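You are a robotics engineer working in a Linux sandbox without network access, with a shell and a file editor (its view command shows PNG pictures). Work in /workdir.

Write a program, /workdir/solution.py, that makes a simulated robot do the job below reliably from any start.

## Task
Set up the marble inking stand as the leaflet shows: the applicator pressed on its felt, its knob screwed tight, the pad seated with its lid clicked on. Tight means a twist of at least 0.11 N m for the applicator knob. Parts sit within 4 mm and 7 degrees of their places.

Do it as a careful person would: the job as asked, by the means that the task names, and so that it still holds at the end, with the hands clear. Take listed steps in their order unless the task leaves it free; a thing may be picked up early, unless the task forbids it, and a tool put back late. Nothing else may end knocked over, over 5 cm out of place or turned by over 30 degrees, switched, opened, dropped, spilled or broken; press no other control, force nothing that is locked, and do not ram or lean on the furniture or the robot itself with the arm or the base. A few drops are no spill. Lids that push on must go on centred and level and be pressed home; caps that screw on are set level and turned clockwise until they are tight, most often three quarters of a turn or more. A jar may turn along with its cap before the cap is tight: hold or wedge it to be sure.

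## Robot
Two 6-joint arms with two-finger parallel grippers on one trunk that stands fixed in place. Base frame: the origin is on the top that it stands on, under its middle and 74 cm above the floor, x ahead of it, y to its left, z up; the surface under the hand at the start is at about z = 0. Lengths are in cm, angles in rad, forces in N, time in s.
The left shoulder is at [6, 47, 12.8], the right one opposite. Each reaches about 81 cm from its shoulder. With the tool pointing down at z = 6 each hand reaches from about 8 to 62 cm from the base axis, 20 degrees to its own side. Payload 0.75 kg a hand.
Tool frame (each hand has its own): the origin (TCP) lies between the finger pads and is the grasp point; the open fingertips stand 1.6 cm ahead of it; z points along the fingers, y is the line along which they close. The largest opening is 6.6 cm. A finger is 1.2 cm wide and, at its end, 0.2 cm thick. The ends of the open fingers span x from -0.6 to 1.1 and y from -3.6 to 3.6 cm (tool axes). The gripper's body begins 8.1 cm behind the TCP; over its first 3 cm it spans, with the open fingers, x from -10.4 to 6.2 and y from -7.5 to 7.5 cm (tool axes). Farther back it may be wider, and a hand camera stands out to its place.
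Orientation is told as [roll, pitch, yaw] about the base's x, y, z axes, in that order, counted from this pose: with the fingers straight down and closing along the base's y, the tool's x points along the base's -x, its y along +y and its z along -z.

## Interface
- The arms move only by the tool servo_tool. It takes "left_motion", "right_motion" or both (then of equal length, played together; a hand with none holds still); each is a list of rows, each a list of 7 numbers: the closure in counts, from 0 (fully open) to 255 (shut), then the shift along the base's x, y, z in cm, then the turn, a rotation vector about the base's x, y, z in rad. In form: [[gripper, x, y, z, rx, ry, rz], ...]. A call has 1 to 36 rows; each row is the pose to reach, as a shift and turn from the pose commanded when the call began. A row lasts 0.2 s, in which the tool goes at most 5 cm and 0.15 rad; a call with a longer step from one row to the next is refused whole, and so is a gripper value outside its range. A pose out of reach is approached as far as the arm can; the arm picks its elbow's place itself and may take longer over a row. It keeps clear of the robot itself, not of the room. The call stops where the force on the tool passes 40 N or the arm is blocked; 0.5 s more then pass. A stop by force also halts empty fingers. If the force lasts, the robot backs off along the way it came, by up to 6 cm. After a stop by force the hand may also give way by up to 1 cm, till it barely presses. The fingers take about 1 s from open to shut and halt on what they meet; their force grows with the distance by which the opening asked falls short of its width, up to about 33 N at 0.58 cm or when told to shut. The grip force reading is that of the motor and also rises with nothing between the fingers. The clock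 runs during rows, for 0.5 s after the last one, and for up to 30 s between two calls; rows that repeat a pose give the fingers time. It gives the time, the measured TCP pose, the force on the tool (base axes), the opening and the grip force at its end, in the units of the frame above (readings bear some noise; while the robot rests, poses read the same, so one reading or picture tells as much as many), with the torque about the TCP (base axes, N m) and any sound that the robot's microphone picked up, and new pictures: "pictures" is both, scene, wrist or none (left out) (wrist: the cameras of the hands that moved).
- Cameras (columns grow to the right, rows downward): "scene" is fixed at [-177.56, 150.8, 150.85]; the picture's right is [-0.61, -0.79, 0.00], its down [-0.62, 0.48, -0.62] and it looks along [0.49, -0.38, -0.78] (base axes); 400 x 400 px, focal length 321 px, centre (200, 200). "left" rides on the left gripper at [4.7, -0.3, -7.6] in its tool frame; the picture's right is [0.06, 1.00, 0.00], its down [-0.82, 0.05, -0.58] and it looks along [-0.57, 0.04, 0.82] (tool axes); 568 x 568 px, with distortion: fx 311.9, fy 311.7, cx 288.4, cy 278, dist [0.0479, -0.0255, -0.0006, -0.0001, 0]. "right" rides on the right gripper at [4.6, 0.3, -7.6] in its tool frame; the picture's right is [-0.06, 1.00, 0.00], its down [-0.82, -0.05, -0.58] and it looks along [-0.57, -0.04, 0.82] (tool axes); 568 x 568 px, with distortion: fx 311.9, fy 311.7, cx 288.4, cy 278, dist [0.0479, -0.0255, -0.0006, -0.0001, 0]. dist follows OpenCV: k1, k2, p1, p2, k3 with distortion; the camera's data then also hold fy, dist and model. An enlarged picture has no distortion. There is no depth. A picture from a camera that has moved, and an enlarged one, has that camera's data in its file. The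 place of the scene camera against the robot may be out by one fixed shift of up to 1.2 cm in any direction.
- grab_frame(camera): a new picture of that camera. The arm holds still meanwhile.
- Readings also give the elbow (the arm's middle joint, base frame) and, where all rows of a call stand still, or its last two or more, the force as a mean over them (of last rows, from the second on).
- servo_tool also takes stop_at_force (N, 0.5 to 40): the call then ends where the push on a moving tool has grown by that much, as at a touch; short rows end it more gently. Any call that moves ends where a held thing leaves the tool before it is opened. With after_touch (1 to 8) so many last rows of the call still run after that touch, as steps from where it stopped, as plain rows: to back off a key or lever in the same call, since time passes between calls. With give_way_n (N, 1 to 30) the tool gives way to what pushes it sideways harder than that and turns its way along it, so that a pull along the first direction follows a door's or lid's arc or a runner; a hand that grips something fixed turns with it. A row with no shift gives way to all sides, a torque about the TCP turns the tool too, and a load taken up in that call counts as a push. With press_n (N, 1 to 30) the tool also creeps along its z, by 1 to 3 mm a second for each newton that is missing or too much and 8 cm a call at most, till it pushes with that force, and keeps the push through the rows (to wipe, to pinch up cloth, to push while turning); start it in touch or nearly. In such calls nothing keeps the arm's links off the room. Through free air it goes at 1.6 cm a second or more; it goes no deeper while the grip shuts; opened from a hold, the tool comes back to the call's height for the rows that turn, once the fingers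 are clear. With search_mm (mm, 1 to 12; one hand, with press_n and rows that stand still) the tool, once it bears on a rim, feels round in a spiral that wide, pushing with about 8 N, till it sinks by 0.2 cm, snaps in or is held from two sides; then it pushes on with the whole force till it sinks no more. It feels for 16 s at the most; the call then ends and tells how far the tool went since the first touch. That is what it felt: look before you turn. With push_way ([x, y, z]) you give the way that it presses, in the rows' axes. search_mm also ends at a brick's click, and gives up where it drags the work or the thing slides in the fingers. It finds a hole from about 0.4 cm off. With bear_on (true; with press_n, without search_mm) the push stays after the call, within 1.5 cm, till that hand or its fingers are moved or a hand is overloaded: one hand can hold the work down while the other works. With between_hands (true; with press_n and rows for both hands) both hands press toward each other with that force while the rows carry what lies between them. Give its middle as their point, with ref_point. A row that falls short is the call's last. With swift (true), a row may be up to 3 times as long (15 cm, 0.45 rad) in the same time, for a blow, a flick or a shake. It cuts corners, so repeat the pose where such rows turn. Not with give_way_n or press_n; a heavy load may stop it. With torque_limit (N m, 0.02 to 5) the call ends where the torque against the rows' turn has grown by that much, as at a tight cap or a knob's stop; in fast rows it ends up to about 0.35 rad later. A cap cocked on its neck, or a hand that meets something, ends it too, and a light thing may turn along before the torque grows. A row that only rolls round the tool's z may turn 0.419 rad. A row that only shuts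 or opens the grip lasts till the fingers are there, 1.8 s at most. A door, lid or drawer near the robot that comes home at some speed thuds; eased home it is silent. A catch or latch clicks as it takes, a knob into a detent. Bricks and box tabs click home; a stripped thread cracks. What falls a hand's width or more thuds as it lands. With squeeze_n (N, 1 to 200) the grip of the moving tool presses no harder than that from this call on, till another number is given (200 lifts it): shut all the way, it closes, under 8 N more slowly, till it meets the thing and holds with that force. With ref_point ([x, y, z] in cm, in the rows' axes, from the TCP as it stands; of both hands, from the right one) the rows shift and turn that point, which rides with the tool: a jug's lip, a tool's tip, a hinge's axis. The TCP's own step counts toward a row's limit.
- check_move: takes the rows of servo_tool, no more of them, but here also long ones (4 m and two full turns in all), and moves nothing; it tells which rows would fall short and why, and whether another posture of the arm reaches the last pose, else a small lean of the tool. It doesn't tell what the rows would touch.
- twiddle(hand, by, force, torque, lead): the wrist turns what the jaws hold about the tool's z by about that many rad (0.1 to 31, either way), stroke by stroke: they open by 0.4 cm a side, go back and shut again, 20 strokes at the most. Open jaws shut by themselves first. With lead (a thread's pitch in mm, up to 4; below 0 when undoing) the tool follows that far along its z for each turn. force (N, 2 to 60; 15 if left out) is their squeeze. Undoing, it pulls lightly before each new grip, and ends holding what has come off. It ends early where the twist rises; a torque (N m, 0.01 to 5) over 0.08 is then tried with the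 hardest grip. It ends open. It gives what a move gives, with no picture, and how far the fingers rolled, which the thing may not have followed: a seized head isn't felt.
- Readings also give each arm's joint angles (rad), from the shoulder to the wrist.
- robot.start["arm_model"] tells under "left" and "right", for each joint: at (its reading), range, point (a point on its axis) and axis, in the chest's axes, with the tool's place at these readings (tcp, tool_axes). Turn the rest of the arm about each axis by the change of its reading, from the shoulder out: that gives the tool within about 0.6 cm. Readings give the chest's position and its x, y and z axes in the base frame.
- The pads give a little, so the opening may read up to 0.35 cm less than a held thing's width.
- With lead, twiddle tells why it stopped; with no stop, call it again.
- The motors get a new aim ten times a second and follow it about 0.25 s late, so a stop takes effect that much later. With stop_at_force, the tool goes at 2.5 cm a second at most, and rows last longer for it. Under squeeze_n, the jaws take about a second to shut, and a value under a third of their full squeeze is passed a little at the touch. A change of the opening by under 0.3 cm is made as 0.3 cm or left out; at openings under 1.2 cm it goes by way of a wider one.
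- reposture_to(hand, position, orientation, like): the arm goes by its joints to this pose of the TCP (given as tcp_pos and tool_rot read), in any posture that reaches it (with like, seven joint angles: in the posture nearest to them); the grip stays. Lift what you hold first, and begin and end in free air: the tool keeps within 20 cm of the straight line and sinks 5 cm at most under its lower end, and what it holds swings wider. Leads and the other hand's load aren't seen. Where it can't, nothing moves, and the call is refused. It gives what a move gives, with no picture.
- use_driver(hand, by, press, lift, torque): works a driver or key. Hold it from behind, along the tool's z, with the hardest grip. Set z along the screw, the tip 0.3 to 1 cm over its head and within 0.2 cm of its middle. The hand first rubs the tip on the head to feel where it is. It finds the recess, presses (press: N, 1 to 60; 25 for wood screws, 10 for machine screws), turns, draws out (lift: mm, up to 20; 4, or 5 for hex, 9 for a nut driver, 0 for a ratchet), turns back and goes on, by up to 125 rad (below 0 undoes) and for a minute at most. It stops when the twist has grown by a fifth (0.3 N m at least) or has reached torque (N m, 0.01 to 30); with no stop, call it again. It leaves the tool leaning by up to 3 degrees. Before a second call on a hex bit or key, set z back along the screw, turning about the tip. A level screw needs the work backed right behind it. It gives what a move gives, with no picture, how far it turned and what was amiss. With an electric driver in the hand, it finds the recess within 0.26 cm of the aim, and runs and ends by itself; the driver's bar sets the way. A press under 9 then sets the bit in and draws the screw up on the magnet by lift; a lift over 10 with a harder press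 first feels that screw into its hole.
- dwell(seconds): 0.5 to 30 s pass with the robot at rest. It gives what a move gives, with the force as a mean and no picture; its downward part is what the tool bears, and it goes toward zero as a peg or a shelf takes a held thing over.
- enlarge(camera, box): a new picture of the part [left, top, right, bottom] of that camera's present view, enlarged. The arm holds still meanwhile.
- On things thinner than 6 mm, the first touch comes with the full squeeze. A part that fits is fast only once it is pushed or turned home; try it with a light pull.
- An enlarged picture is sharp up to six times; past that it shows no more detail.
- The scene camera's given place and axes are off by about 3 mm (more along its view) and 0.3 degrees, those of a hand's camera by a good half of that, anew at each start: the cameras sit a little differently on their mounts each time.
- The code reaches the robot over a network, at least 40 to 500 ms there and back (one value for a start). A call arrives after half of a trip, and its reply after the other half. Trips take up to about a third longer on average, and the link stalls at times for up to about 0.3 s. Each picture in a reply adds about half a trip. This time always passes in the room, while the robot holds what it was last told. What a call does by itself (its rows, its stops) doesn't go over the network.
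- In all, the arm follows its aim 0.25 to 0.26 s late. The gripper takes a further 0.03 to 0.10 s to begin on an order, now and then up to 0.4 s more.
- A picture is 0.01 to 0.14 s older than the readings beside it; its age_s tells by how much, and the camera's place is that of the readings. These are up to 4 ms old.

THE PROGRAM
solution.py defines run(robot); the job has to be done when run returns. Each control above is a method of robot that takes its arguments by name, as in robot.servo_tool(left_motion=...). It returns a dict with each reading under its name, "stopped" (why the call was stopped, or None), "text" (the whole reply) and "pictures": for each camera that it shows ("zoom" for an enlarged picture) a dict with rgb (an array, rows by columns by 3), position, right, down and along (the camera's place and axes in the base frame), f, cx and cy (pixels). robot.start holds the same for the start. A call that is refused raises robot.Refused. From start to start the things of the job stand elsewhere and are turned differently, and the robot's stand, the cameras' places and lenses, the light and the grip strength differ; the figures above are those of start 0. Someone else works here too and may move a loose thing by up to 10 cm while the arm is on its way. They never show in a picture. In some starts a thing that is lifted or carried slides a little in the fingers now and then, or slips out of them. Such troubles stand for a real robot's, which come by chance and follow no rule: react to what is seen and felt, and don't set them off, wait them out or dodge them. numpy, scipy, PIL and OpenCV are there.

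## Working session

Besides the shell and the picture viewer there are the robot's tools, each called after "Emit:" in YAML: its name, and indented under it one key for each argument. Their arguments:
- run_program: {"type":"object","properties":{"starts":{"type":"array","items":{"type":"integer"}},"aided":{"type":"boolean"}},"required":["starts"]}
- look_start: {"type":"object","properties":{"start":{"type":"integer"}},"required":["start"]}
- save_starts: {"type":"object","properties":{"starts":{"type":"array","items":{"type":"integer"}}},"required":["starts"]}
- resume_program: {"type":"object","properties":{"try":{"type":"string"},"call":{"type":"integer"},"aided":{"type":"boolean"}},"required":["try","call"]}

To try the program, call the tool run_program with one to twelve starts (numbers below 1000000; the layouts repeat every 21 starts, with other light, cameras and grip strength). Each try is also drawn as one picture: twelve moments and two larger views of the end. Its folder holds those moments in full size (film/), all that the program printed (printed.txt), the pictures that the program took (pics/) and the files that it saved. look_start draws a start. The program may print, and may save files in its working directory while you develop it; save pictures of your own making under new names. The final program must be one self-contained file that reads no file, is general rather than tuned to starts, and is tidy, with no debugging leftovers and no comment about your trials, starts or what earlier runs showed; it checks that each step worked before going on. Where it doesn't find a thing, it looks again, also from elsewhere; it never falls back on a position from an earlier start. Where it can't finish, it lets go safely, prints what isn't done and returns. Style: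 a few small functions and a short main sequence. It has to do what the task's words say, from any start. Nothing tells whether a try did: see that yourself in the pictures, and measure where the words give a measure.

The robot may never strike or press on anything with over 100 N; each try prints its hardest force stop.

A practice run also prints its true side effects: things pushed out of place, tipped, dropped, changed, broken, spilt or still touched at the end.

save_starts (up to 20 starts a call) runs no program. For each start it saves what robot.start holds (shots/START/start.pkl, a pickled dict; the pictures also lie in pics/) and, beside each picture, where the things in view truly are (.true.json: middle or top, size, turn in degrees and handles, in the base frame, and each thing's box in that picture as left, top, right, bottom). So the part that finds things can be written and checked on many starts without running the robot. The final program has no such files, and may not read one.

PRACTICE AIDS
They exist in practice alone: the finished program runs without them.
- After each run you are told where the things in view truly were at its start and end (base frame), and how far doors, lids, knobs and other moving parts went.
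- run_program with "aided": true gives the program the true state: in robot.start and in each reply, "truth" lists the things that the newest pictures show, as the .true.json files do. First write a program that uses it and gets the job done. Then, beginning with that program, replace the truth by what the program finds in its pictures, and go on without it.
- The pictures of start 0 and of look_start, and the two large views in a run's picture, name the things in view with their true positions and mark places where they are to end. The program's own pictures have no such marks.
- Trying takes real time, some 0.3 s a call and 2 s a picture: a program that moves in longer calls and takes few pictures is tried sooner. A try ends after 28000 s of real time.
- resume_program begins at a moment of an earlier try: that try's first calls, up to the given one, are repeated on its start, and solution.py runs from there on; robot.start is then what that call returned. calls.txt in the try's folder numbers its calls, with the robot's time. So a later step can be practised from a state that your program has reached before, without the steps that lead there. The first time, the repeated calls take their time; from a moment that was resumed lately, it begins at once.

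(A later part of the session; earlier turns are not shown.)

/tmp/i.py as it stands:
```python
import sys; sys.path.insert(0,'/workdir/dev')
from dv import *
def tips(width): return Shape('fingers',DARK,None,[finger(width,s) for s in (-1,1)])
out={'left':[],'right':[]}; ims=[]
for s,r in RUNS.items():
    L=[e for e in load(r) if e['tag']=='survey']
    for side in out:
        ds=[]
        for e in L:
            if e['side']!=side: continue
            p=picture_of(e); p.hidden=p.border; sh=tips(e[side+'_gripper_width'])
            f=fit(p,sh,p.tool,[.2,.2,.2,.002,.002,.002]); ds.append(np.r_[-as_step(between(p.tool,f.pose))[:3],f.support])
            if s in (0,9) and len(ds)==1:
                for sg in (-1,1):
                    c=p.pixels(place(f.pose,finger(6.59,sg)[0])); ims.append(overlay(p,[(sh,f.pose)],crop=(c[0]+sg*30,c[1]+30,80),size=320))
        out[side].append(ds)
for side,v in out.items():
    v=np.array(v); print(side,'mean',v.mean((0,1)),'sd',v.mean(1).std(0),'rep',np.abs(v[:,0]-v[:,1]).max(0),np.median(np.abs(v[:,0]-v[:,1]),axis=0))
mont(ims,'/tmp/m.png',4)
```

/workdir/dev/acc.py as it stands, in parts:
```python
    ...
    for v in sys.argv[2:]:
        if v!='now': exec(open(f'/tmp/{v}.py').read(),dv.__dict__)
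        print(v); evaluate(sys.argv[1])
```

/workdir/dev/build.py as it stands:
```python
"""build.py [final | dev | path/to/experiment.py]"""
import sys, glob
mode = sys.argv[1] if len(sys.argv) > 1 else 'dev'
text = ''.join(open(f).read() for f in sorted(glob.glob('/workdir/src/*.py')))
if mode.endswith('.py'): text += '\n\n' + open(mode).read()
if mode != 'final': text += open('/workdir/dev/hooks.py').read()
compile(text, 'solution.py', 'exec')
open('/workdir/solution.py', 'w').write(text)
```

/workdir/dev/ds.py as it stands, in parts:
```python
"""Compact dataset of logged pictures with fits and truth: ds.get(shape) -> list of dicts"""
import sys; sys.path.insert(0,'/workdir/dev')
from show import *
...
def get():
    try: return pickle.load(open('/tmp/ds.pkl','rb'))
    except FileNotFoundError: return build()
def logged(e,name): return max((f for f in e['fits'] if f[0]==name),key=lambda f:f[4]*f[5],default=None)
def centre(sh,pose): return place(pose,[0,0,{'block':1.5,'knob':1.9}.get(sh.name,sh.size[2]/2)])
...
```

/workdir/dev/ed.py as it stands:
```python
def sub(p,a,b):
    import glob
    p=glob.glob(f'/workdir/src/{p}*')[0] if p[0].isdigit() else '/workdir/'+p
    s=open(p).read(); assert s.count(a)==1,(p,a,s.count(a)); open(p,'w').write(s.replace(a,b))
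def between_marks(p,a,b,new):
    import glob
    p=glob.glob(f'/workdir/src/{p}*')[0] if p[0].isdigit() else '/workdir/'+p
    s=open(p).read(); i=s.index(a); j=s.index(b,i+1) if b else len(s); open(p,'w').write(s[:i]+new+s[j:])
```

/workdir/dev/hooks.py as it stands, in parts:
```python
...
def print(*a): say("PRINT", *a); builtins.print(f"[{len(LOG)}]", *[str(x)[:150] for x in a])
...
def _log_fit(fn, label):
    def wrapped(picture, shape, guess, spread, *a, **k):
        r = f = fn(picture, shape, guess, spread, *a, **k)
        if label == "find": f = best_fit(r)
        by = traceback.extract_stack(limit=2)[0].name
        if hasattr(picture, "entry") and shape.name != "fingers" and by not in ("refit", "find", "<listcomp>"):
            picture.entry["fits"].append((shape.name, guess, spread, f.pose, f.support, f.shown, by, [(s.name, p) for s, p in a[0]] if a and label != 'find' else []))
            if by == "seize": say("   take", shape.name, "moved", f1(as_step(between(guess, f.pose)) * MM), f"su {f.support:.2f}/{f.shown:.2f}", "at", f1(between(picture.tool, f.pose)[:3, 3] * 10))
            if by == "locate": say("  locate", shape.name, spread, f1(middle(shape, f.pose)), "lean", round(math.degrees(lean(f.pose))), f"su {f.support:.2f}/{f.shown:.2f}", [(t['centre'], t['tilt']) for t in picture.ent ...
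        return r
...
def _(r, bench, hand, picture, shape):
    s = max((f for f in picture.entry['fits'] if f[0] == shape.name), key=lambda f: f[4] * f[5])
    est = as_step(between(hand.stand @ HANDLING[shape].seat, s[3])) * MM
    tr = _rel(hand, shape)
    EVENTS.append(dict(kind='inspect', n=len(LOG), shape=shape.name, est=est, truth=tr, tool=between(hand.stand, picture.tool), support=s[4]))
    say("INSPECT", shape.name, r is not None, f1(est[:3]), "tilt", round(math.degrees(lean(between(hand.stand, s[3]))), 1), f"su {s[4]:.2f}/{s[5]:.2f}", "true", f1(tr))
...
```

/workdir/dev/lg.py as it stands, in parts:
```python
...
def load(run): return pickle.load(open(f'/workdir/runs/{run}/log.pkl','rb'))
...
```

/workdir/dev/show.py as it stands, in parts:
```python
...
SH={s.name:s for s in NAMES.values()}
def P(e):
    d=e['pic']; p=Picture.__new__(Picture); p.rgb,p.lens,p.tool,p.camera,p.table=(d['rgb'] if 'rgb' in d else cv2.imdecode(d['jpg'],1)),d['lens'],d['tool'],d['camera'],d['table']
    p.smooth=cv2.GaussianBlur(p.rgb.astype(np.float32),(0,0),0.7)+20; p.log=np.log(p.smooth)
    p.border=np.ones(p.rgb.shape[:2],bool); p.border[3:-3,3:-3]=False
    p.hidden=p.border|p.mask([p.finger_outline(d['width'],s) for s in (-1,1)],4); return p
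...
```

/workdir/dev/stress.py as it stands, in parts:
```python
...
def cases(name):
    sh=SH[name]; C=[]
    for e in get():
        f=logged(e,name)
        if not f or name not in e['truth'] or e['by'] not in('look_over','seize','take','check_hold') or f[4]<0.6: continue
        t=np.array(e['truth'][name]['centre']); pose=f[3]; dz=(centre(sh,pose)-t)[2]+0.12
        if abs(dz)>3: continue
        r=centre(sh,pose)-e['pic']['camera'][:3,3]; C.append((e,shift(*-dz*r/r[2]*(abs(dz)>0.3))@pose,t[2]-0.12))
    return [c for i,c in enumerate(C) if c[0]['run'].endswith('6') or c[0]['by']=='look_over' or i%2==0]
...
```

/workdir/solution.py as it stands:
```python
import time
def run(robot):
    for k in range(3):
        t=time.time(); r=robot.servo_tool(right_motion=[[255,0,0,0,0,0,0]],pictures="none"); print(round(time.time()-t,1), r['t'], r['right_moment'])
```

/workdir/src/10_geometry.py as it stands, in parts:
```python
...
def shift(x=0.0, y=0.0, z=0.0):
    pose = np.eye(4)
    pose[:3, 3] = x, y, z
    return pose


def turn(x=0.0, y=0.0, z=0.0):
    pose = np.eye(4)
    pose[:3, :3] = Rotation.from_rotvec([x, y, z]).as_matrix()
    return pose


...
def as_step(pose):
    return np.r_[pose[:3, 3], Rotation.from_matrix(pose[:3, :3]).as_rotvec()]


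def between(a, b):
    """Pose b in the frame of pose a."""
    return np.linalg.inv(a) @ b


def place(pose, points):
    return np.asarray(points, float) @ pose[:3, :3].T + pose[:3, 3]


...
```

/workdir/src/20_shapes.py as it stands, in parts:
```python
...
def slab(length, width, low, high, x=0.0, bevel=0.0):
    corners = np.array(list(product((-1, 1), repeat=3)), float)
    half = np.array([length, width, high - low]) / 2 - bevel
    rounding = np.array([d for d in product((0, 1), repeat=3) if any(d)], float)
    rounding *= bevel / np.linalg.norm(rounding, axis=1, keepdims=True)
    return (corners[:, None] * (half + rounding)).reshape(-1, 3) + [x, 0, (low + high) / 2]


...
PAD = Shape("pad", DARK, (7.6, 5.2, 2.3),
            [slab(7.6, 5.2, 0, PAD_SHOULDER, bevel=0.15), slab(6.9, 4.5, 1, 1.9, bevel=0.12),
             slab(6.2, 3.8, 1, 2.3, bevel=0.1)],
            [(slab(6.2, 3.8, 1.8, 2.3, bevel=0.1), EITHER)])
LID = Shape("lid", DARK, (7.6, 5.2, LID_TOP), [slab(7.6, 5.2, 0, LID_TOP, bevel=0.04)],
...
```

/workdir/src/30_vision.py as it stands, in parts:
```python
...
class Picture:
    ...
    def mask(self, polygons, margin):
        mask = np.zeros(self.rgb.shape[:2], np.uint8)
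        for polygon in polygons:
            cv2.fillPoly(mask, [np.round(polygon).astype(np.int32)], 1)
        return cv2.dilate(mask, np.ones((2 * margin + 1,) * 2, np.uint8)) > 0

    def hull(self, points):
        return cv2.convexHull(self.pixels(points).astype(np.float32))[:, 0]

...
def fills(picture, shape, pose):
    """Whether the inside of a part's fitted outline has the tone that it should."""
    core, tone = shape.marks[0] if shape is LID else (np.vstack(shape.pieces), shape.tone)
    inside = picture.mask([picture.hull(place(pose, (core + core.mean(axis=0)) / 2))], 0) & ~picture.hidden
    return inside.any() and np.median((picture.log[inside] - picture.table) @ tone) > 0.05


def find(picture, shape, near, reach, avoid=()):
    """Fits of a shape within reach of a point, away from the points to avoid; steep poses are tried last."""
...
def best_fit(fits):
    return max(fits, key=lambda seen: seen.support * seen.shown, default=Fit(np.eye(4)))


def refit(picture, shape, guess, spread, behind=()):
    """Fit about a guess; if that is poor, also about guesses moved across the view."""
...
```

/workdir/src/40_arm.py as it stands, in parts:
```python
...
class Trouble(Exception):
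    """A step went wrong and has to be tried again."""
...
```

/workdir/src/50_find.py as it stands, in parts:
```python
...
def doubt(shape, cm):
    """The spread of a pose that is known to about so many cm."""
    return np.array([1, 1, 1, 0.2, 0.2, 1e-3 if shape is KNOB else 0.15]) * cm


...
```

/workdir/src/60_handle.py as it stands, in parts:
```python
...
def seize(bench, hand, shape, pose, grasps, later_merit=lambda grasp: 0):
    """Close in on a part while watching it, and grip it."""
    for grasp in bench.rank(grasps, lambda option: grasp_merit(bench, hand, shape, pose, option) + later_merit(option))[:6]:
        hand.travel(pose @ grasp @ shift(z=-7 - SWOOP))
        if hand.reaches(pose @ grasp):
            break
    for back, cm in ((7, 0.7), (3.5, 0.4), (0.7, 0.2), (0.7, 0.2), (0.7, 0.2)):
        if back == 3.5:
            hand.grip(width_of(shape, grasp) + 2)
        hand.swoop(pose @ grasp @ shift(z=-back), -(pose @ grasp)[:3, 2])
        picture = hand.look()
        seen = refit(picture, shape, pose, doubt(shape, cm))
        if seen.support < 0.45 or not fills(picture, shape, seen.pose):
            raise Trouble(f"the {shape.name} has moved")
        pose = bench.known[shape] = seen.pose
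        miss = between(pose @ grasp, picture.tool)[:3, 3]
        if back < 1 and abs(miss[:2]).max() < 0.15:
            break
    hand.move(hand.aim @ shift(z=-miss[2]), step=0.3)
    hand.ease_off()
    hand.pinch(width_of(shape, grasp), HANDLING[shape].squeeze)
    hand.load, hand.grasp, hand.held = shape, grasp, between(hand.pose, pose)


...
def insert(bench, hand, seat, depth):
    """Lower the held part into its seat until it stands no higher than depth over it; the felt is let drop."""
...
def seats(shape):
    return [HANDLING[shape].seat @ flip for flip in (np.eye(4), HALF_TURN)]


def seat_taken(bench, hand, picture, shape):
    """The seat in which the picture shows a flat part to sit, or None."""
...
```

```bash
cd /workdir; cat > /tmp/mk.py <<'E'
def set_pad(b1,h1,i2,h2,b2,i3,h3,b3):
    PAD.pieces=[slab(7.6,5.2,0,h1,bevel=b1),slab(7.6-2*i2,5.2-2*i2,1,h2,bevel=b2),slab(7.6-2*i3,5.2-2*i3,1,h3,bevel=b3)]
    PAD.marks=[(slab(7.6-2*i3,5.2-2*i3,h2-b3,h3,bevel=b3),EITHER)]
E
cat > /tmp/old.py <<'E'
PAD.pieces=[slab(7.6, 5.2, 0, 1.35, bevel=0.12), slab(7.2, 4.8, 1, 1.9, bevel=0.08), slab(6.4, 4.0, 1, 2.3, bevel=0.12)]; PAD.marks=[(slab(7.5, 5.1, 1.35, 1.35), DARK)]
E
i=0; for a in 0.2,1.4,0.35,1.9,0.12,0.7,2.3,0.1 0.15,1.3,0.35,1.9,0.12,0.7,2.3,0.1 0.15,1.5,0.35,1.9,0.12,0.7,2.3,0.1 0.15,1.4,0.35,1.9,0.12,0.7,2.3,0.18 0.15,1.4,0.35,1.9,0.12,0.73,2.3,0.1 0.15,1.4,0.35,1.9,0.12,0.7,2.2,0.1 0.15,1.4,0.35,2.05,0.12,0.7,2.3,0.1 0.2,1.4,0.35,1.9,0.15,0.7,2.3,0.18; do i=$((i+1)); echo "exec(open('/tmp/mk.py').read()); set_pad($a)" > /tmp/p$i.py; done
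export OMP_NUM_THREADS=1 OPENBLAS_NUM_THREADS=1; (python3 dev/acc.py pad old p1 p2 p3 p4 > /tmp/o1 &  python3 dev/acc.py pad p5 p6 p7 p8 > /tmp/o2; wait); cat /tmp/o1 /tmp/o2 | grep -v "^  " | paste - -
```

```text
old	mean [-1.    0.3   0.08] sd [3.6  1.26 1.19] su 0.76 0.64
p1	mean [-0.28 -0.13  0.07] sd [0.39 0.36 1.22] su 0.86 0.67
p2	mean [-0.37 -0.14  0.14] sd [0.61 0.44 1.13] su 0.8 0.72
p3	mean [-1.01 -0.14 -0.82] sd [0.85 0.35 1.43] su 0.81 0.76
p4	mean [-0.77 -0.08 -0.18] sd [0.72 0.38 1.35] su 0.84 0.73
p5	mean [-0.57 -0.14 -0.2 ] sd [0.41 0.38 1.18] su 0.86 0.71
p6	mean [-0.82 -0.12  0.21] sd [0.74 0.49 1.44] su 0.81 0.72
p7	mean [-0.75 -0.1  -0.48] sd [0.67 0.38 1.2 ] su 0.84 0.73
p8	mean [-0.51 -0.08  0.22] sd [0.62 0.35 1.27] su 0.83 0.67
```

```bash
cd /workdir; i=0; for a in 0.2,1.4,0.35,1.9,0.12,0.725,2.3,0.1 0.23,1.4,0.35,1.9,0.12,0.7,2.3,0.1 0.2,1.35,0.35,1.9,0.12,0.7,2.3,0.1 0.2,1.35,0.35,1.9,0.12,0.725,2.3,0.1 0.2,1.4,0.38,1.9,0.12,0.725,2.3,0.06 0.2,1.4,0.35,1.9,0.12,0.75,2.3,0.06 ; do i=$((i+1)); echo "exec(open('/tmp/mk.py').read()); set_pad($a)" > /tmp/p$i.py; done
export OMP_NUM_THREADS=1 OPENBLAS_NUM_THREADS=1; (python3 dev/acc.py pad p1 p2 p3 > /tmp/o1 &  python3 dev/acc.py pad p4 p5 p6 > /tmp/o2; wait); cat /tmp/o1 /tmp/o2 | grep -v "^  " | paste - -;  (python3 dev/stress.py pad p1 > /tmp/o1 &  python3 dev/stress.py pad p6 > /tmp/o2; wait); cat /tmp/o1 /tmp/o2
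```

```text
p1	mean [-0.46 -0.13  0.12] sd [0.64 0.35 1.16] su 0.86 0.73
p2	mean [-0.15 -0.15  0.23] sd [0.39 0.38 1.21] su 0.84 0.75
p3	mean [-0.41 -0.13  0.17] sd [0.64 0.43 1.19] su 0.82 0.75
p4	mean [-0.43 -0.16  0.21] sd [0.65 0.4  1.12] su 0.82 0.72
p5	mean [-0.54 -0.12 -0.09] sd [0.62 0.39 1.15] su 0.85 0.73
p6	mean [-0.53 -0.13 -0.02] sd [0.72 0.37 1.12] su 0.85 0.67
p1
 right 243 [0.67 0.74 0.8  0.87] | wrong 37 [0.85 0.77 0.66 0.58] | best-of dz sd 2.1 [3.85 9.47 9.67] 24 s
 find -1(0.89) 1(0.91) 1(0.92) 2(0.80) 1(0.78) 10(0.85) 4(0.85) -1(0.92) -2(0.96) -2(0.88) 3(0.82) 1(0.90) -1(0.92) -1(0.89) 10(0.84) -2(0.96)
p6
 right 242 [0.6  0.74 0.81 0.87] | wrong 38 [0.91 0.82 0.66 0.58] | best-of dz sd 2.1 [ 4.52 10.04 10.17] 23 s
 find 1(0.84) 2(0.89) 2(0.91) 1(0.82) 2(0.78) 10(0.84) 4(0.90) 3(0.89) -2(0.96) 1(0.85) 4(0.88) 2(0.87) -2(0.91) 1(0.82) 10(0.84) -2(0.95)
```

```bash
cd /workdir; python3 - <<'E'
import sys; sys.path.insert(0,'dev')
from ed import *
sub('20','''PAD_SHOULDER, bevel=0.15)''','''PAD_SHOULDER, bevel=0.21)''')
sub('20','''slab(6.2, 3.8, 1, 2.3, bevel=0.1)''','''slab(6.18, 3.78, 1, 2.3, bevel=0.1)''')
sub('20','''slab(6.2, 3.8, 1.8, 2.3, bevel=0.1)''','''slab(6.18, 3.78, 1.8, 2.3, bevel=0.1)''')
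E
cat > dev/chain.py <<'E'
"""chain.py SHAPE: replay locate -> seize pictures with the present vision; height error in mm (support)"""
import sys; sys.path.insert(0,'/workdir/dev')
from ds import *
for v in sys.argv[2:]: exec(open(f'/tmp/{v}.py').read(),dv.__dict__)
name=sys.argv[1]; sh=SH[name]; out={}; pose=None; k=0
for e in get():
    f=logged(e,name)
    if not f or name not in e['truth'] or e['by'] not in('look_over','seize','take'): continue
    t=np.array(e['truth'][name]['centre']); p=P(e)
    if t[2]<-5: continue
    if e['by']=='look_over': s=dv.best_fit(x for x in dv.find(p,sh,t+[0.4,-0.3,0],4) if fills(p,sh,x.pose)); k=0
    elif pose is not None: s=dv.refit(p,sh,pose,doubt(sh,(0.7,0.4,0.2)[min(k,2)])); k+=1
    pose=s.pose; out.setdefault(e['run'],[]).append(('|' if k==0 else '')+f"{(centre(sh,pose)-t)[2]*10:.0f}({s.support:.2f})")
for k,v in out.items(): print(k,' '.join(v[:12]))
E
export OMP_NUM_THREADS=1 OPENBLAS_NUM_THREADS=1; (python3 dev/chain.py pad > /tmp/o1 &  python3 dev/acc.py pad now > /tmp/o2; wait); cat /tmp/o1; tail -1 /tmp/o2
```

```text
020_start3 |-4(0.82) -1(0.85) -3(0.78) -0(0.84) -0(0.89)
021_start0 |3(0.90) -0(0.83) -0(0.85) -0(0.87)
021_start2 |-0(0.90) -1(0.87) -0(0.86) -1(0.90) -1(0.95)
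021_start4 |-5(0.76) -2(0.82) -4(0.81) -3(0.78) -3(0.79)
022_start4 |-2(0.82) 2(0.72) -4(0.82) -2(0.74)
022_start6 |8(0.87) 10(0.75) 3(0.65) 1(0.67) |9(0.76)
022_start7 |-4(0.82) -2(0.84) 1(0.78) -0(0.79) 0(0.81)
022_start9 |-4(0.95) -1(0.95) -2(0.81) -1(0.80) -1(0.87)
023_start3 |-3(0.83) -1(0.90) -1(0.93) -0(0.88) |3(0.79)
029_start0 |-1(0.86) -1(0.88) -1(0.95) -1(0.88) -1(0.92)
029_start1 |-2(0.98) -2(0.95) -1(0.96) -1(0.98)
029_start3 |-4(0.82) -0(0.81) -0(0.79) -1(0.84)
029_start6 |8(0.84) -1(0.83) 0(0.82) 0(0.80) 0(0.81) 0(0.82)
029_start9 |-4(0.93) -1(0.95) -1(0.78) -2(0.82) -1(0.84) -1(0.85)
mean [-0.25 -0.15  0.13] sd [0.35 0.35 1.22] su 0.86 0.73
```

```bash
cd /workdir; export OMP_NUM_THREADS=1 OPENBLAS_NUM_THREADS=1; cat > dev/seat.py <<'E'
"""seat.py: replay inspections; also with the stand's pose shifted, as made-up negatives"""
import sys; sys.path.insert(0,'/workdir/dev')
from ds import *
for v in sys.argv[1:]: exec(open(f'/tmp/{v}.py').read(),dv.__dict__)
class B: seated={}
class H: pass
rows={}
for e in get():
    if e['by']!='inspect': continue
    names=[f[0] for f in e['fits'] if f[0] not in('stand','knob')]; st=logged(e,'stand')
    if not names or not st: continue
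    sh=SH[names[-1]]; p=P(e); t,s=e['truth'].get(sh.name),e['truth'].get('stand')
    tr='?'
    if t and s:
        q=turn(z=-math.radians(s['yaw']))[:3,:3]@(np.array(t['centre'])-[*s['centre'][:2],0])-[0,0,t['size'][2]/2]-HANDLING[sh].seat[:3,3]
        tr='ok' if np.linalg.norm(q[:2])<0.3 and q[2]<0.2 and t['tilt']<4 else 'BAD'+str((q*10).round().astype(int).tolist())+str(t['tilt'])
    res=''
    for d in ((0,0,0),(0.6,0,0),(-0.6,0,0),(0,0.5,0),(0,-0.5,0),(0,0,-0.6)):
        H.stand=st[3]@shift(*d); res+='Y' if dv.seat_taken(B,H,p,sh) is not None else '-'
    rows.setdefault(sh.name,[]).append((e['run'][:3]+e['run'][9:],e['n'],tr,res))
for k,v in rows.items():
    print(k,len(v),[x for x in v if not(x[2]=='ok' and x[3]=='Y-----')])
E
(python3 dev/seat.py > /tmp/o1 & for s in lid block; do python3 dev/stress.py $s now; done > /tmp/o2; wait); cat /tmp/o1 /tmp/o2 | cut -c1-900
```

```text
felt 20 [('0203', 46, 'ok', 'Y---YY'), ('0210', 62, 'ok', 'Y--Y-Y'), ('0211', 58, 'BAD[-3, -1, 3]8', 'YY---Y'), ('0211', 204, 'ok', 'Y----Y'), ('0212', 61, 'ok', 'YY---Y'), ('0214', 44, 'ok', 'Y----Y'), ('0221', 39, 'ok', 'YY---Y'), ('0224', 37, 'ok', 'YY---Y'), ('0225', 42, 'ok', 'YY---Y'), ('0226', 39, 'ok', 'Y----Y'), ('0227', 43, 'ok', 'Y----Y'), ('0229', 43, 'ok', 'YY---Y'), ('0233', 39, 'ok', 'Y----Y'), ('0235', 38, 'ok', 'YY-Y-Y'), ('0290', 42, 'ok', 'YY---Y'), ('0291', 38, 'ok', 'Y----Y'), ('0293', 42, 'ok', 'YY---Y'), ('0295', 47, 'ok', 'YY---Y'), ('0296', 44, 'ok', 'Y----Y'), ('0299', 40, 'ok', 'Y----Y')]
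block 29 [('0203', 96, 'ok', 'YY---Y'), ('0210', 114, 'ok', 'YY---Y'), ('0212', 134, 'ok', 'YY---Y'), ('0214', 90, 'ok', 'Y----Y'), ('0221', 158, 'ok', 'YY---Y'), ('0224', 110, 'ok', 'YY---Y'), ('0224', 210, 'ok', 'Y----Y'), ('0226', 109, 'ok', 'YY---Y'), ('0226', 259, 'ok', 'Y----Y'), ('0227', 174, 'ok', 'YY---Y'), ('0227', 278, 'ok', 'Y----Y'), ('0229', 110, 'ok', 'Y----Y'), ('0229', 237, 'ok', 'Y----Y'), ('0233', 216, 'ok', 'Y----Y'), ('0233', 311, 'ok', 'Y----Y'), ('0290', 255, 'ok', 'Y----Y'), ('0291', 240, 'ok', 'Y----Y'), ('0293', 260, 'ok', 'Y----Y'), ('0295', 154, 'ok', 'Y----Y'), ('0295', 270, 'ok', 'Y----Y'), ('0296', 128, 'ok', 'YY---Y'), ('0296', 229, 'ok', 'Y----Y'), ('0299', 147, 'ok', 'YY---Y')]
pad 16 [('0203', 253, 'ok', 'Y--Y--'), ('0210', 334, 'ok', 'Y-Y--Y'), ('0212', 362, 'ok', 'Y----Y'), ('0214', 301, 'ok', 'YY-Y--'), ('0226', 323, 'ok', 'Y--Y-Y'), ('0226', 328, 'ok', 'Y----Y'), ('0227', 308, 'ok', 'Y-Y---'), ('0229', 276, 'BAD[1, 256, -740]90', '------'), ('0233', 342, 'ok', 'Y--Y--'), ('0233', 345, 'ok', 'YY----'), ('0290', 291, 'ok', 'Y-Y-Y-'), ('0291', 274, 'ok', 'YYY-YY'), ('0293', 299, 'ok', 'Y--YY-'), ('0296', 274, 'BAD[8, 1, 3]6', 'YY---Y'), ('0299', 320, 'ok', 'Y-Y---')]
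lid 13 [('0203', 292, 'ok', 'YYY---'), ('0210', 390, 'ok', 'YYY---'), ('0212', 395, 'ok', 'YY----'), ('0214', 336, 'ok', 'YY----'), ('0224', 282, 'ok', 'YY----'), ('0226', 400, 'ok', 'YY----'), ('0227', 341, 'ok', 'YY----'), ('0233', 381, 'ok', 'YYY---'), ('0290', 330, 'ok', 'YYY---'), ('0291', 339, 'ok', 'YYY---'), ('0293', 332, 'ok', 'YYY---'), ('0296', 427, 'ok', 'YY----'), ('0299', 359, 'ok', 'YY----')]
now
 right 366 [0.61 0.85 0.88 0.96] | wrong 34 [0.76 0.72 0.6  0.54] | best-of dz sd 1.5 [2.37 2.66 9.04] 34 s
 find -0(1.00) -2(0.97) -1(0.88) -3(0.90) -2(0.90) 0(0.85) 9(0.76) 0(0.94) -0(0.96) -2(1.00) -2(1.00) -0(1.00) -1(0.92) -2(0.90) 2(0.61) -1(1.00) -0(0.88) -1(0.96) -1(0.98) -1(0.95) -1(1.00) -0(0.88) 0(0.85) 1(0.84) -2(1.00)
now
 right 378 [0.58 0.66 0.73 0.79] | wrong 42 [0.89 0.85 0.8  0.71] | best-of dz sd 2.2 [6.49 6.86 6.97] 28 s
 find -4(0.83) 3(0.79) -0(0.86) -0(0.89) 0(0.80) 2(0.82) 6(0.87) 3(0.90) 2(0.79) -1(0.85) 1(0.00) 0(0.85) 5(0.81) -1(0.67) -1(0.71) -1(0.69) -1(0.71) -1(0.67) -1(0.68) 3(0.79) 2(0.80) 4(0.84) 3(0.84) -3(0.82) 3(0.82) 5(0.86) 2(0.87) 2(0.80) 3(0.82) 3(0.90) 4(0.81) 8(0.91) 2(0.81) 3(0.84)
```

```bash
cd /workdir; export OMP_NUM_THREADS=1 OPENBLAS_NUM_THREADS=1; cat > /tmp/b7.py <<'E'
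import sys; sys.path.insert(0,'/workdir/dev')
from ds import *
R=[]
for i,e in enumerate(e for e in get() if e['by']=='inspect'):
    if i%2!=int(sys.argv[1]): continue
    names=[f[0] for f in e['fits'] if f[0] not in('stand','knob')]; st=logged(e,'stand')
    if not names or not st: continue
    sh=SH[names[-1]]; p=P(e); t,s=e['truth'].get(sh.name),e['truth'].get('stand')
    q=turn(z=-math.radians(s['yaw']))[:3,:3]@(np.array(t['centre'])-[*s['centre'][:2],0])-[0,0,t['size'][2]/2]-HANDLING[sh].seat[:3,3]
    ok=np.linalg.norm(q[:2])<0.3 and q[2]<0.2 and t['tilt']<4
    for d in ((0,0,0),(0.55,0,-0.3),(-0.55,0,-0.3),(0,0.5,-0.3),(0,-0.5,-0.3),(0,0,-0.6)):
        if any(d) and not ok: continue
        stand=st[3]@shift(*d); cover=[(KNOB,st[3]@HANDLING[KNOB].seat)]; F=[]
        for seat in seats(sh)[:2 if sh is LID else 1]:
            for g,cm in (((0,0,0),0.13),((0,0,0.2),0.4),((0.7,0,0.3),0.3),((-0.7,0,0.3),0.3),((0,0.7,0.3),0.3),((0,-0.7,0.3),0.3)):
                f=fit(p,sh,stand@shift(*g)@seat,doubt(sh,cm),cover); F.append([f.support,f.shown,*as_step(between(stand@seat,f.pose)),fills(p,sh,f.pose)])
        R.append((sh.name,e['run'],e['n'],ok,d,np.array(F)))
pickle.dump(R,open(f'/tmp/b7_{sys.argv[1]}.pkl','wb'))
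E
(python3 /tmp/b7.py 0 & python3 /tmp/b7.py 1; wait); cat > /tmp/b8.py <<'E'
import pickle,numpy as np
np.set_printoptions(precision=2,suppress=True,linewidth=200)
R=pickle.load(open('/tmp/b7_0.pkl','rb'))+pickle.load(open('/tmp/b7_1.pkl','rb'))
def near(F,xy=0.35,up=0.35,rot=0.1): return (np.hypot(F[:,2],F[:,3])<xy)&(F[:,4]>-0.8)&(F[:,4]<up)&(np.linalg.norm(F[:,5:8],axis=1)<rot)&(F[:,8]>0)
for name in ('felt','block','pad','lid'):
    pos=[];neg={}
    for n,run,k,ok,d,F in R:
        if n!=name: continue
        m=near(F); a=F[m,0].max(initial=0); b=F[~m,0].max(initial=0)
        if ok and not any(d): pos.append((a,a-b))
        else: neg.setdefault(d if ok else 'real',[]).append((a,a-b))
    pos=np.array(pos); print(name,'pos su',np.sort(pos[:,0])[:4],'margin',np.sort(pos[:,1])[:6])
    for d,v in neg.items(): v=np.array(v); print('   ',d,'su',np.sort(v[:,0])[::-1][:4],'margin',np.sort(v[v[:,0]>0.6,1])[::-1][:6])
E
python3 /tmp/b8.py
```

```text
felt pos su [0.67 1.   1.   1.  ] margin [-0.33  0.2   0.2   0.21  0.22  1.  ]
    (0.55, 0, -0.3) su [0.63 0.59 0.32 0.  ] margin [-0.37]
    (-0.55, 0, -0.3) su [0.61 0.61 0.6  0.6 ] margin [-0.39 -0.39]
    (0, 0.5, -0.3) su [0.7  0.37 0.36 0.35] margin [-0.3]
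    (0, -0.5, -0.3) su [0.34 0.33 0.   0.  ] margin []
    (0, 0, -0.6) su [1. 1. 1. 1.] margin [1.   0.24 0.21 0.2  0.19 0.  ]
    real su [1.] margin [0.]
block pos su [0.81 0.84 0.84 0.88] margin [0.81 0.84 0.84 0.88 0.89 0.9 ]
    (0.55, 0, -0.3) su [0.89 0.89 0.87 0.86] margin [-0.02 -0.08 -0.1  -0.13 -0.14 -0.15]
    (-0.55, 0, -0.3) su [0.56 0.56 0.55 0.54] margin []
    (0, 0.5, -0.3) su [0.63 0.45 0.45 0.34] margin [-0.31]
    (0, -0.5, -0.3) su [0.51 0.48 0.32 0.32] margin []
    (0, 0, -0.6) su [0.92 0.91 0.88 0.79] margin [-0.06 -0.09 -0.09 -0.11 -0.16 -0.18]
pad pos su [0.74 0.77 0.78 0.79] margin [0.07 0.74 0.77 0.78 0.79 0.81]
    (0.55, 0, -0.3) su [0.73 0.6  0.57 0.56] margin [-0.03 -0.21]
    (-0.55, 0, -0.3) su [0.73 0.7  0.7  0.68] margin [-0.09 -0.09 -0.09 -0.12 -0.13 -0.19]
    (0, 0.5, -0.3) su [0.64 0.62 0.62 0.61] margin [-0.18 -0.18 -0.19 -0.3 ]
    (0, -0.5, -0.3) su [0.8  0.66 0.64 0.62] margin [-0.03 -0.15 -0.18 -0.2  -0.2  -0.3 ]
    (0, 0, -0.6) su [0.79 0.78 0.75 0.74] margin [ 0.78 -0.02 -0.03 -0.06 -0.1 ]
    real su [0.69 0.55] margin [-0.15]
lid pos su [0.8  0.89 0.89 0.89] margin [0.08 0.1  0.11 0.12 0.12 0.12]
    (0.55, 0, -0.3) su [0.8  0.78 0.75 0.74] margin [ 0.01 -0.15 -0.15 -0.17 -0.2  -0.25]
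    (-0.55, 0, -0.3) su [0.71 0.71 0.7  0.68] margin [-0.18 -0.2  -0.21 -0.22 -0.29 -0.36]
    (0, 0.5, -0.3) su [0.45 0.32 0.   0.  ] margin []
    (0, -0.5, -0.3) su [0.5  0.48 0.45 0.45] margin []
    (0, 0, -0.6) su [0. 0. 0. 0.] margin []
```

```bash
cd /workdir; cat >> /tmp/b8.py <<'E'
print()
for rows in ([1,2,3,4,5],[0,1,2,3,4,5]):
  for name in ('felt','block','pad','lid'):
    fp=[];fn=[];pos=[]
    for n,run,k,ok,d,F in R:
        if n!=name: continue
        F=F[[i for i in range(len(F)) if i%6 in rows]]; i=np.argmax(F[:,0]*F[:,1]); yes=near(F)[i] and F[i,0]>0.6
        if ok and not any(d):
            pos.append(F[i])
            if not yes: fn.append((run,k,F[i]))
        elif yes and d!=(0,0,-0.6): fp.append((run,k,d,F[i]))
    print(name,'FN',fn,'FP',fp); pos=np.array(pos); print('    pos max xy',np.sort(np.hypot(pos[:,2],pos[:,3]))[-3:],'z',pos[:,4].min().round(2),pos[:,4].max().round(2),'rot',np.sort(np.linalg.norm(pos[:,5:8],axis=1))[-3:])
E
python3 /tmp/b8.py | tail -17 | cut -c1-420
```

```text
felt FN [('021_start1', 204, array([ 0.78,  0.66, -1.42, -0.08, -0.15,  0.01, -0.01,  0.  ,  1.  ])), ('021_start2', 61, array([ 0.8 ,  0.78, -1.31, -0.09, -0.26,  0.01, -0.01,  0.01,  1.  ])), ('029_start5', 47, array([ 0.8 ,  0.74, -1.37, -0.08, -0.18, -0.  ,  0.01,  0.01,  1.  ])), ('021_start0', 62, array([ 1.  ,  0.59,  0.17,  0.08, -1.21,  0.02, -0.06,  0.  ,  1.  ])), ('022_start9', 43, array([ 0.79,  0.74, -1
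    pos max xy [1.37 1.37 1.42] z -1.21 -0.08 rot [0.04 0.05 0.07]
block FN [] FP []
    pos max xy [0.15 0.15 0.15] z -0.09 0.24 rot [0.07 0.08 0.08]
pad FN [] FP []
    pos max xy [0.09 0.14 0.15] z -0.22 0.18 rot [0.05 0.07 0.08]
lid FN [] FP [('022_start7', 341, (0.55, 0, -0.3), array([ 0.8 ,  1.  , -0.21,  0.07,  0.17,  0.01,  0.  ,  0.  ,  1.  ]))]
    pos max xy [0.13 0.14 0.14] z -0.14 -0.08 rot [0.02 0.02 0.02]
felt FN [('021_start1', 204, array([ 0.78,  0.66, -1.42, -0.08, -0.15,  0.01, -0.01,  0.  ,  1.  ])), ('021_start2', 61, array([ 0.8 ,  0.78, -1.31, -0.09, -0.26,  0.01, -0.01,  0.01,  1.  ])), ('029_start5', 47, array([ 0.8 ,  0.74, -1.37, -0.08, -0.18, -0.  ,  0.01,  0.01,  1.  ])), ('021_start0', 62, array([ 1.  ,  0.59,  0.17,  0.08, -1.21,  0.02, -0.06,  0.  ,  1.  ])), ('022_start9', 43, array([ 0.79,  0.74, -1
    pos max xy [1.37 1.37 1.42] z -1.21 -0.09 rot [0.02 0.03 0.07]
block FN [] FP []
    pos max xy [0.15 0.15 0.15] z -0.09 0.24 rot [0.07 0.08 0.08]
pad FN [] FP []
    pos max xy [0.09 0.14 0.14] z -0.22 0.06 rot [0.05 0.05 0.07]
lid FN [] FP [('022_start7', 341, (0.55, 0, -0.3), array([ 0.8 ,  1.  , -0.21,  0.07,  0.17,  0.01,  0.  ,  0.  ,  1.  ]))]
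    pos max xy [0.13 0.13 0.14] z -0.13 -0.08 rot [0.01 0.02 0.02]
```

```bash
cd /workdir; python3 - <<'E'
import sys; sys.path.insert(0,'dev')
from ed import *
between_marks('60','def seat_taken','def inspect','''def seat_taken(bench, hand, picture, shape):
    """The seat in which the picture shows a flat part to sit, or None if it matches better lying on the rim."""
    cover = [(KNOB, hand.stand @ bench.seated.get(KNOB, HANDLING[KNOB].seat))] * (shape is not FELT)
    nudges = [shift(), shift(0.7, 0, 0.3), shift(-0.7, 0, 0.3), shift(0, 0.7, 0.3), shift(0, -0.7, 0.3)]
    seat, seen = max(((seat, fit(picture, shape, hand.stand @ nudge @ seat, doubt(shape, 0.3), cover))
                      for seat, nudge in product(seats(shape)[:2 if shape is LID else 1], nudges)),
                     key=lambda option: option[1].support)
    miss = as_step(between(hand.stand @ seat, seen.pose))
    square = np.linalg.norm(miss[:2]) < 0.3 and -0.8 < miss[2] < 0.35 and np.linalg.norm(miss[3:]) < 0.11
    return seat if square and seen.support > 0.6 and fills(picture, shape, seen.pose) else None


''')
E
sed -i 's/for d in ((0,0,0),(0.6,0,0).*/for d in ((0,0,0),(0.55,0,-0.3),(-0.55,0,-0.3),(0,0.5,-0.3),(0,-0.5,-0.3)):/; s/Y-----/Y----/' dev/seat.py; python3 dev/seat.py | cut -c1-700;  awk -F'[][]' '$2>=274 && $2<=306' runs/029_start1/out.txt | cut -c1-175;  awk -F'[][]' '$2>=43 && $2<=80' runs/029_start3/out.txt | cut -c1-175
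```

```text
felt 20 [('0211', 58, 'BAD[-3, -1, 3]8', '-----')]
block 29 []
pad 16 [('0229', 276, 'BAD[1, 256, -740]90', '-----'), ('0296', 274, 'BAD[8, 1, 3]6', '-----')]
lid 13 [('0227', 341, 'ok', 'YY---')]
[274] INSPECT pad True [-0.7 -0.6  0.3] tilt 2.1 su 0.79/1.00 true [ 1. -1.  0.  0.  0.]
[276]   locate lid 4 [ 22.  -21.9   0.6] lean 3 su 0.98/1.00 [([21.4, -22.0, 1.5], 0)]
[276]   LOCATED lid (array([ 22. , -21.9,   0.6]), 3) ([21.4, -22.0, 1.5], 0)
[280]    take lid moved [ 0.5 -0.9  0.7  0.4 -0.5  0.2] su 1.00/1.00 at [ 1.4  0.5 93.6]
[283]    take lid moved [ 1.2 -1.5  0.4 -0.7 -0.7  0.2] su 0.87/1.00 at [ 2.4  1.2 56.3]
[285]    take lid moved [ 0.7 -0.9  0.  -0.3 -0.   0.1] su 0.88/1.00 at [ 0.8  0.9 27.9]
[285]   seize lid right lean 2 w 6.59 Fz 2.8 None
[285] PRINT lid: the lid has moved
[288] stand right [21.8  0.5 -0.3  0.  -0.  -1.5] 0.70/0.94
[291]   locate lid 4 [ 21.9 -21.9   0.7] lean 2 su 0.97/1.00 [([21.4, -22.0, 1.5], 0)]
[291]   LOCATED lid (array([ 21.9, -21.9,   0.7]), 2) ([21.4, -22.0, 1.5], 0)
[295]    take lid moved [ 0.6 -0.4 -0.4  0.3  0.6  0.2] su 1.00/1.00 at [ 0.3  0.6 90.7]
[298]    take lid moved [ 1.2 -1.9  0.6 -0.7 -1.   0.2] su 0.87/1.00 at [ 2.2  1.7 55. ]
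[300]    take lid moved [ 0.7 -0.8 -0.1 -0.3 -0.   0.1] su 0.86/1.00 at [ 1.3  0.  26.9]
[300]   seize lid right lean 2 w 6.59 Fz 2.0 None
[300] PRINT lid: the lid has moved
[302] stand right [21.6  0.5 -0.2  0.  -0.  -1.5] 0.79/0.95
[305]   locate lid 4 [ 22.  -22.    0.6] lean 3 su 0.99/1.00 [([21.4, -22.0, 1.5], 0)]
[305]   LOCATED lid (array([ 22. , -22. ,   0.6]), 3) ([21.4, -22.0, 1.5], 0)
[45]   locate knob 4 [16.8 34.4  1.8] lean 87 su 0.98/1.00 [([17.1, 34.9, 2.2], 90)]
[45]   LOCATED knob (array([16.8, 34.4,  1.8]), 87) ([17.1, 34.9, 2.2], 90)
[49]    take knob moved [ 3.4 -0.3  0.2  1.2 -2.   0. ] su 0.93/1.00 at [ 3.4 17.9 87.4]
[52]    take knob moved [ 5.4 -7.4 -1.4 -1.2  0.4 -0. ] su 0.04/1.00 at [10.4 20.  55.4]
[52]   seize knob left lean 15 w 5.79 Fz 3.2 None
[52] PRINT knob: the knob has moved
[58] stand left [19.7 -2.   0.1 -0.  -0.  -2.3] 0.96/0.89
[61]   locate knob 4 [0.  0.  2.1] lean 0 su 0.00/0.00 [([12.1, 26.6, 2.1], 78)]
[61]   locate knob 13 [0.  0.  2.1] lean 0 su 0.00/0.00 [([12.1, 26.6, 2.1], 78)]
[61]   locate knob 13 [0.  0.  2.1] lean 0 su 0.00/0.00 [([12.1, 26.6, 2.1], 78)]
[64]   locate knob 4 [0.  0.  2.1] lean 0 su 0.00/0.00 []
[64]   locate knob 13 [0.  0.  2.1] lean 0 su 0.00/0.00 []
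[64]   locate knob 13 [0.  0.  2.1] lean 0 su 0.00/0.00 []
[64]   LOCATED knob False None
[64] PRINT knob: the knob is not to be found
[74] survey {'stand': [20.4, -1.6], 'lid': [23.5, -32.0], 'pad': [12.7, -17.7], 'block': [27.7, 20.5], 'felt': [22.8, 2.0], 'knob': [11.6, 25.4]}
[76] stand left [19.7 -1.9  0.1 -0.  -0.  -2.3] 0.98/0.91
[79]   locate knob 4 [11.8 26.   1.9] lean 76 su 0.94/1.00 [([12.1, 26.6, 2.1], 78)]
[79]   LOCATED knob (array([11.8, 26. ,  1.9]), 76) ([12.1, 26.6, 2.1], 78)
```

```bash
cd /workdir; cat > /tmp/b9.py <<'E'
import sys; sys.path.insert(0,'/workdir/dev')
from ds import *
R={}
for e in get():
    if e['by'] not in('look_over','seize','take','inspect'): continue
    p=None
    for name in {f[0] for f in e['fits']}-{'stand'}:
        f=logged(e,name); sh=SH[name]; t=e['truth'].get(name)
        if f[4]<0.6 or not t or np.linalg.norm(centre(sh,f[3])-t['centre'])>1.5: continue
        p=p or P(e); core=sh.marks[0][0] if sh is LID else np.vstack(sh.pieces)
        m=p.mask([p.hull(place(f[3],(core+core.mean(0))/2))],0)&~p.hidden
        if m.any(): R.setdefault(name,[]).append(np.median(p.log[m]-p.table,axis=0))
for k,v in R.items():
    v=np.array(v); tone=WHITE if k=='lid' else SH[k].tone
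    print(k,len(v),'tone',np.percentile(v@tone,[0,2,10,50,100]),'B-R',np.percentile(v@[-1,0,1],[0,2,50,98,100]),'G',np.percentile(v[:,1],[0,2,50,98,100]))
E
python3 /tmp/b9.py; python3 dev/show.py 029_start1 285 size=500; cp /tmp/m.png /tmp/m1.png; python3 dev/show.py 029_start3 52 61 size=500; python3 -c "
import cv2,numpy as np
a,b=cv2.imread('/tmp/m1.png'),cv2.imread('/tmp/m.png'); cv2.imwrite('/tmp/m.png',np.hstack([a[:500,:500],b[:500,:1000]]))"
```

```text
felt 150 tone [0.1  0.15 0.2  0.41 0.59] B-R [0.3  0.3  0.39 0.43 0.44] G [-0.08 -0.05  0.2   0.34  0.37]
block 126 tone [0.13 0.26 0.33 0.44 0.62] B-R [-0.39 -0.34 -0.17  0.04  0.09] G [-1.08 -0.87 -0.47 -0.1   0.05]
knob 306 tone [0.27 0.33 0.4  0.54 0.79] B-R [-0.45 -0.42 -0.33 -0.18 -0.14] G [-0.88 -0.76 -0.29 -0.02  0.05]
pad 74 tone [0.81 0.82 0.96 1.07 1.52] B-R [0.36 0.37 0.41 0.48 0.49] G [-1.49 -1.39 -1.03 -0.78 -0.76]
lid 113 tone [-0.05  0.05  0.2   0.43  0.79] B-R [0.23 0.23 0.31 0.45 0.5 ] G [-0.2  -0.1   0.28  0.55  0.63]
```

View /tmp/m.png

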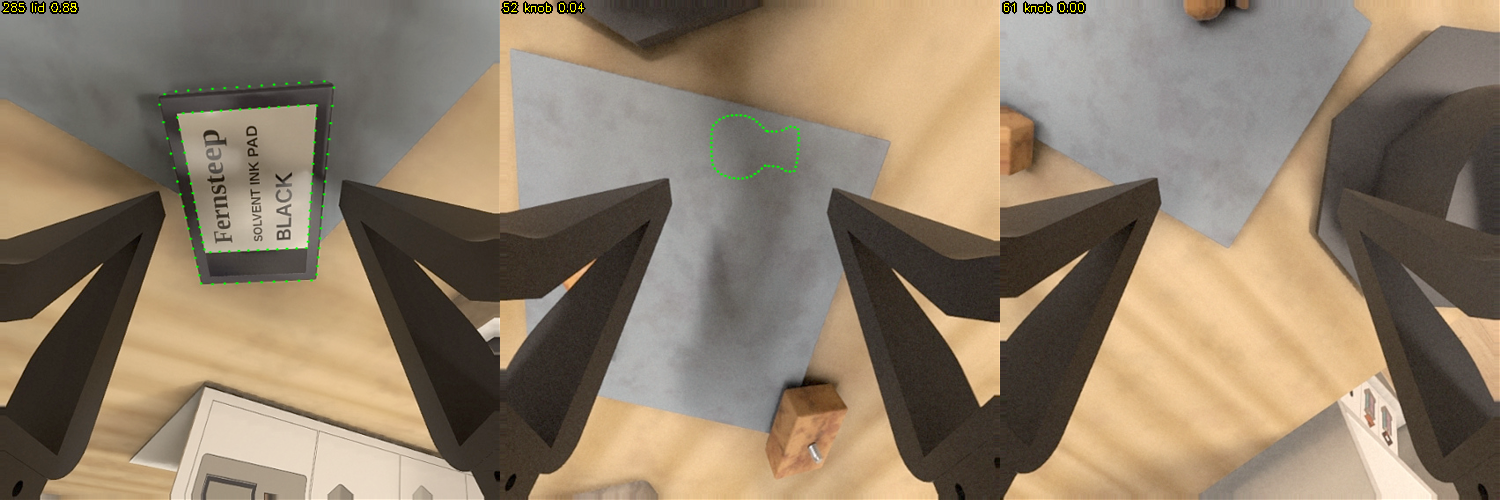

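```bash
cd /workdir; python3 - <<'E'
import sys; sys.path.insert(0,'dev')
from ed import *
sub('30','''    return inside.any() and np.median((picture.log[inside] - picture.table) @ tone) > 0.05''','''    return inside.any() and np.median((picture.log[inside] - picture.table) @ tone) > (-0.3 if shape is LID else 0.05)''')
sub('60','''if seen.support < 0.45 or not fills(picture, shape, seen.pose):
            raise Trouble(f"the {shape.name} has moved")''','''if seen.support < (0.45 if fills(picture, shape, seen.pose) else 0.8):
            raise Trouble(f"the {shape.name} has moved")''')
s=open('dev/hooks.py').read()
s=s.replace("s = max((f for f in picture.entry['fits'] if f[0] == shape.name), key=lambda f: f[4] * f[5])","s = max((f for f in picture.entry['fits'] if f[0] == shape.name), key=lambda f: f[4])")
s=s.replace('''by not in ("refit", "find", "<listcomp>")''','''by not in ("refit", "find", "<listcomp>")''')
open('dev/hooks.py','w').write(s)
E
python3 dev/build.py dev
```

```text
(no output)
```

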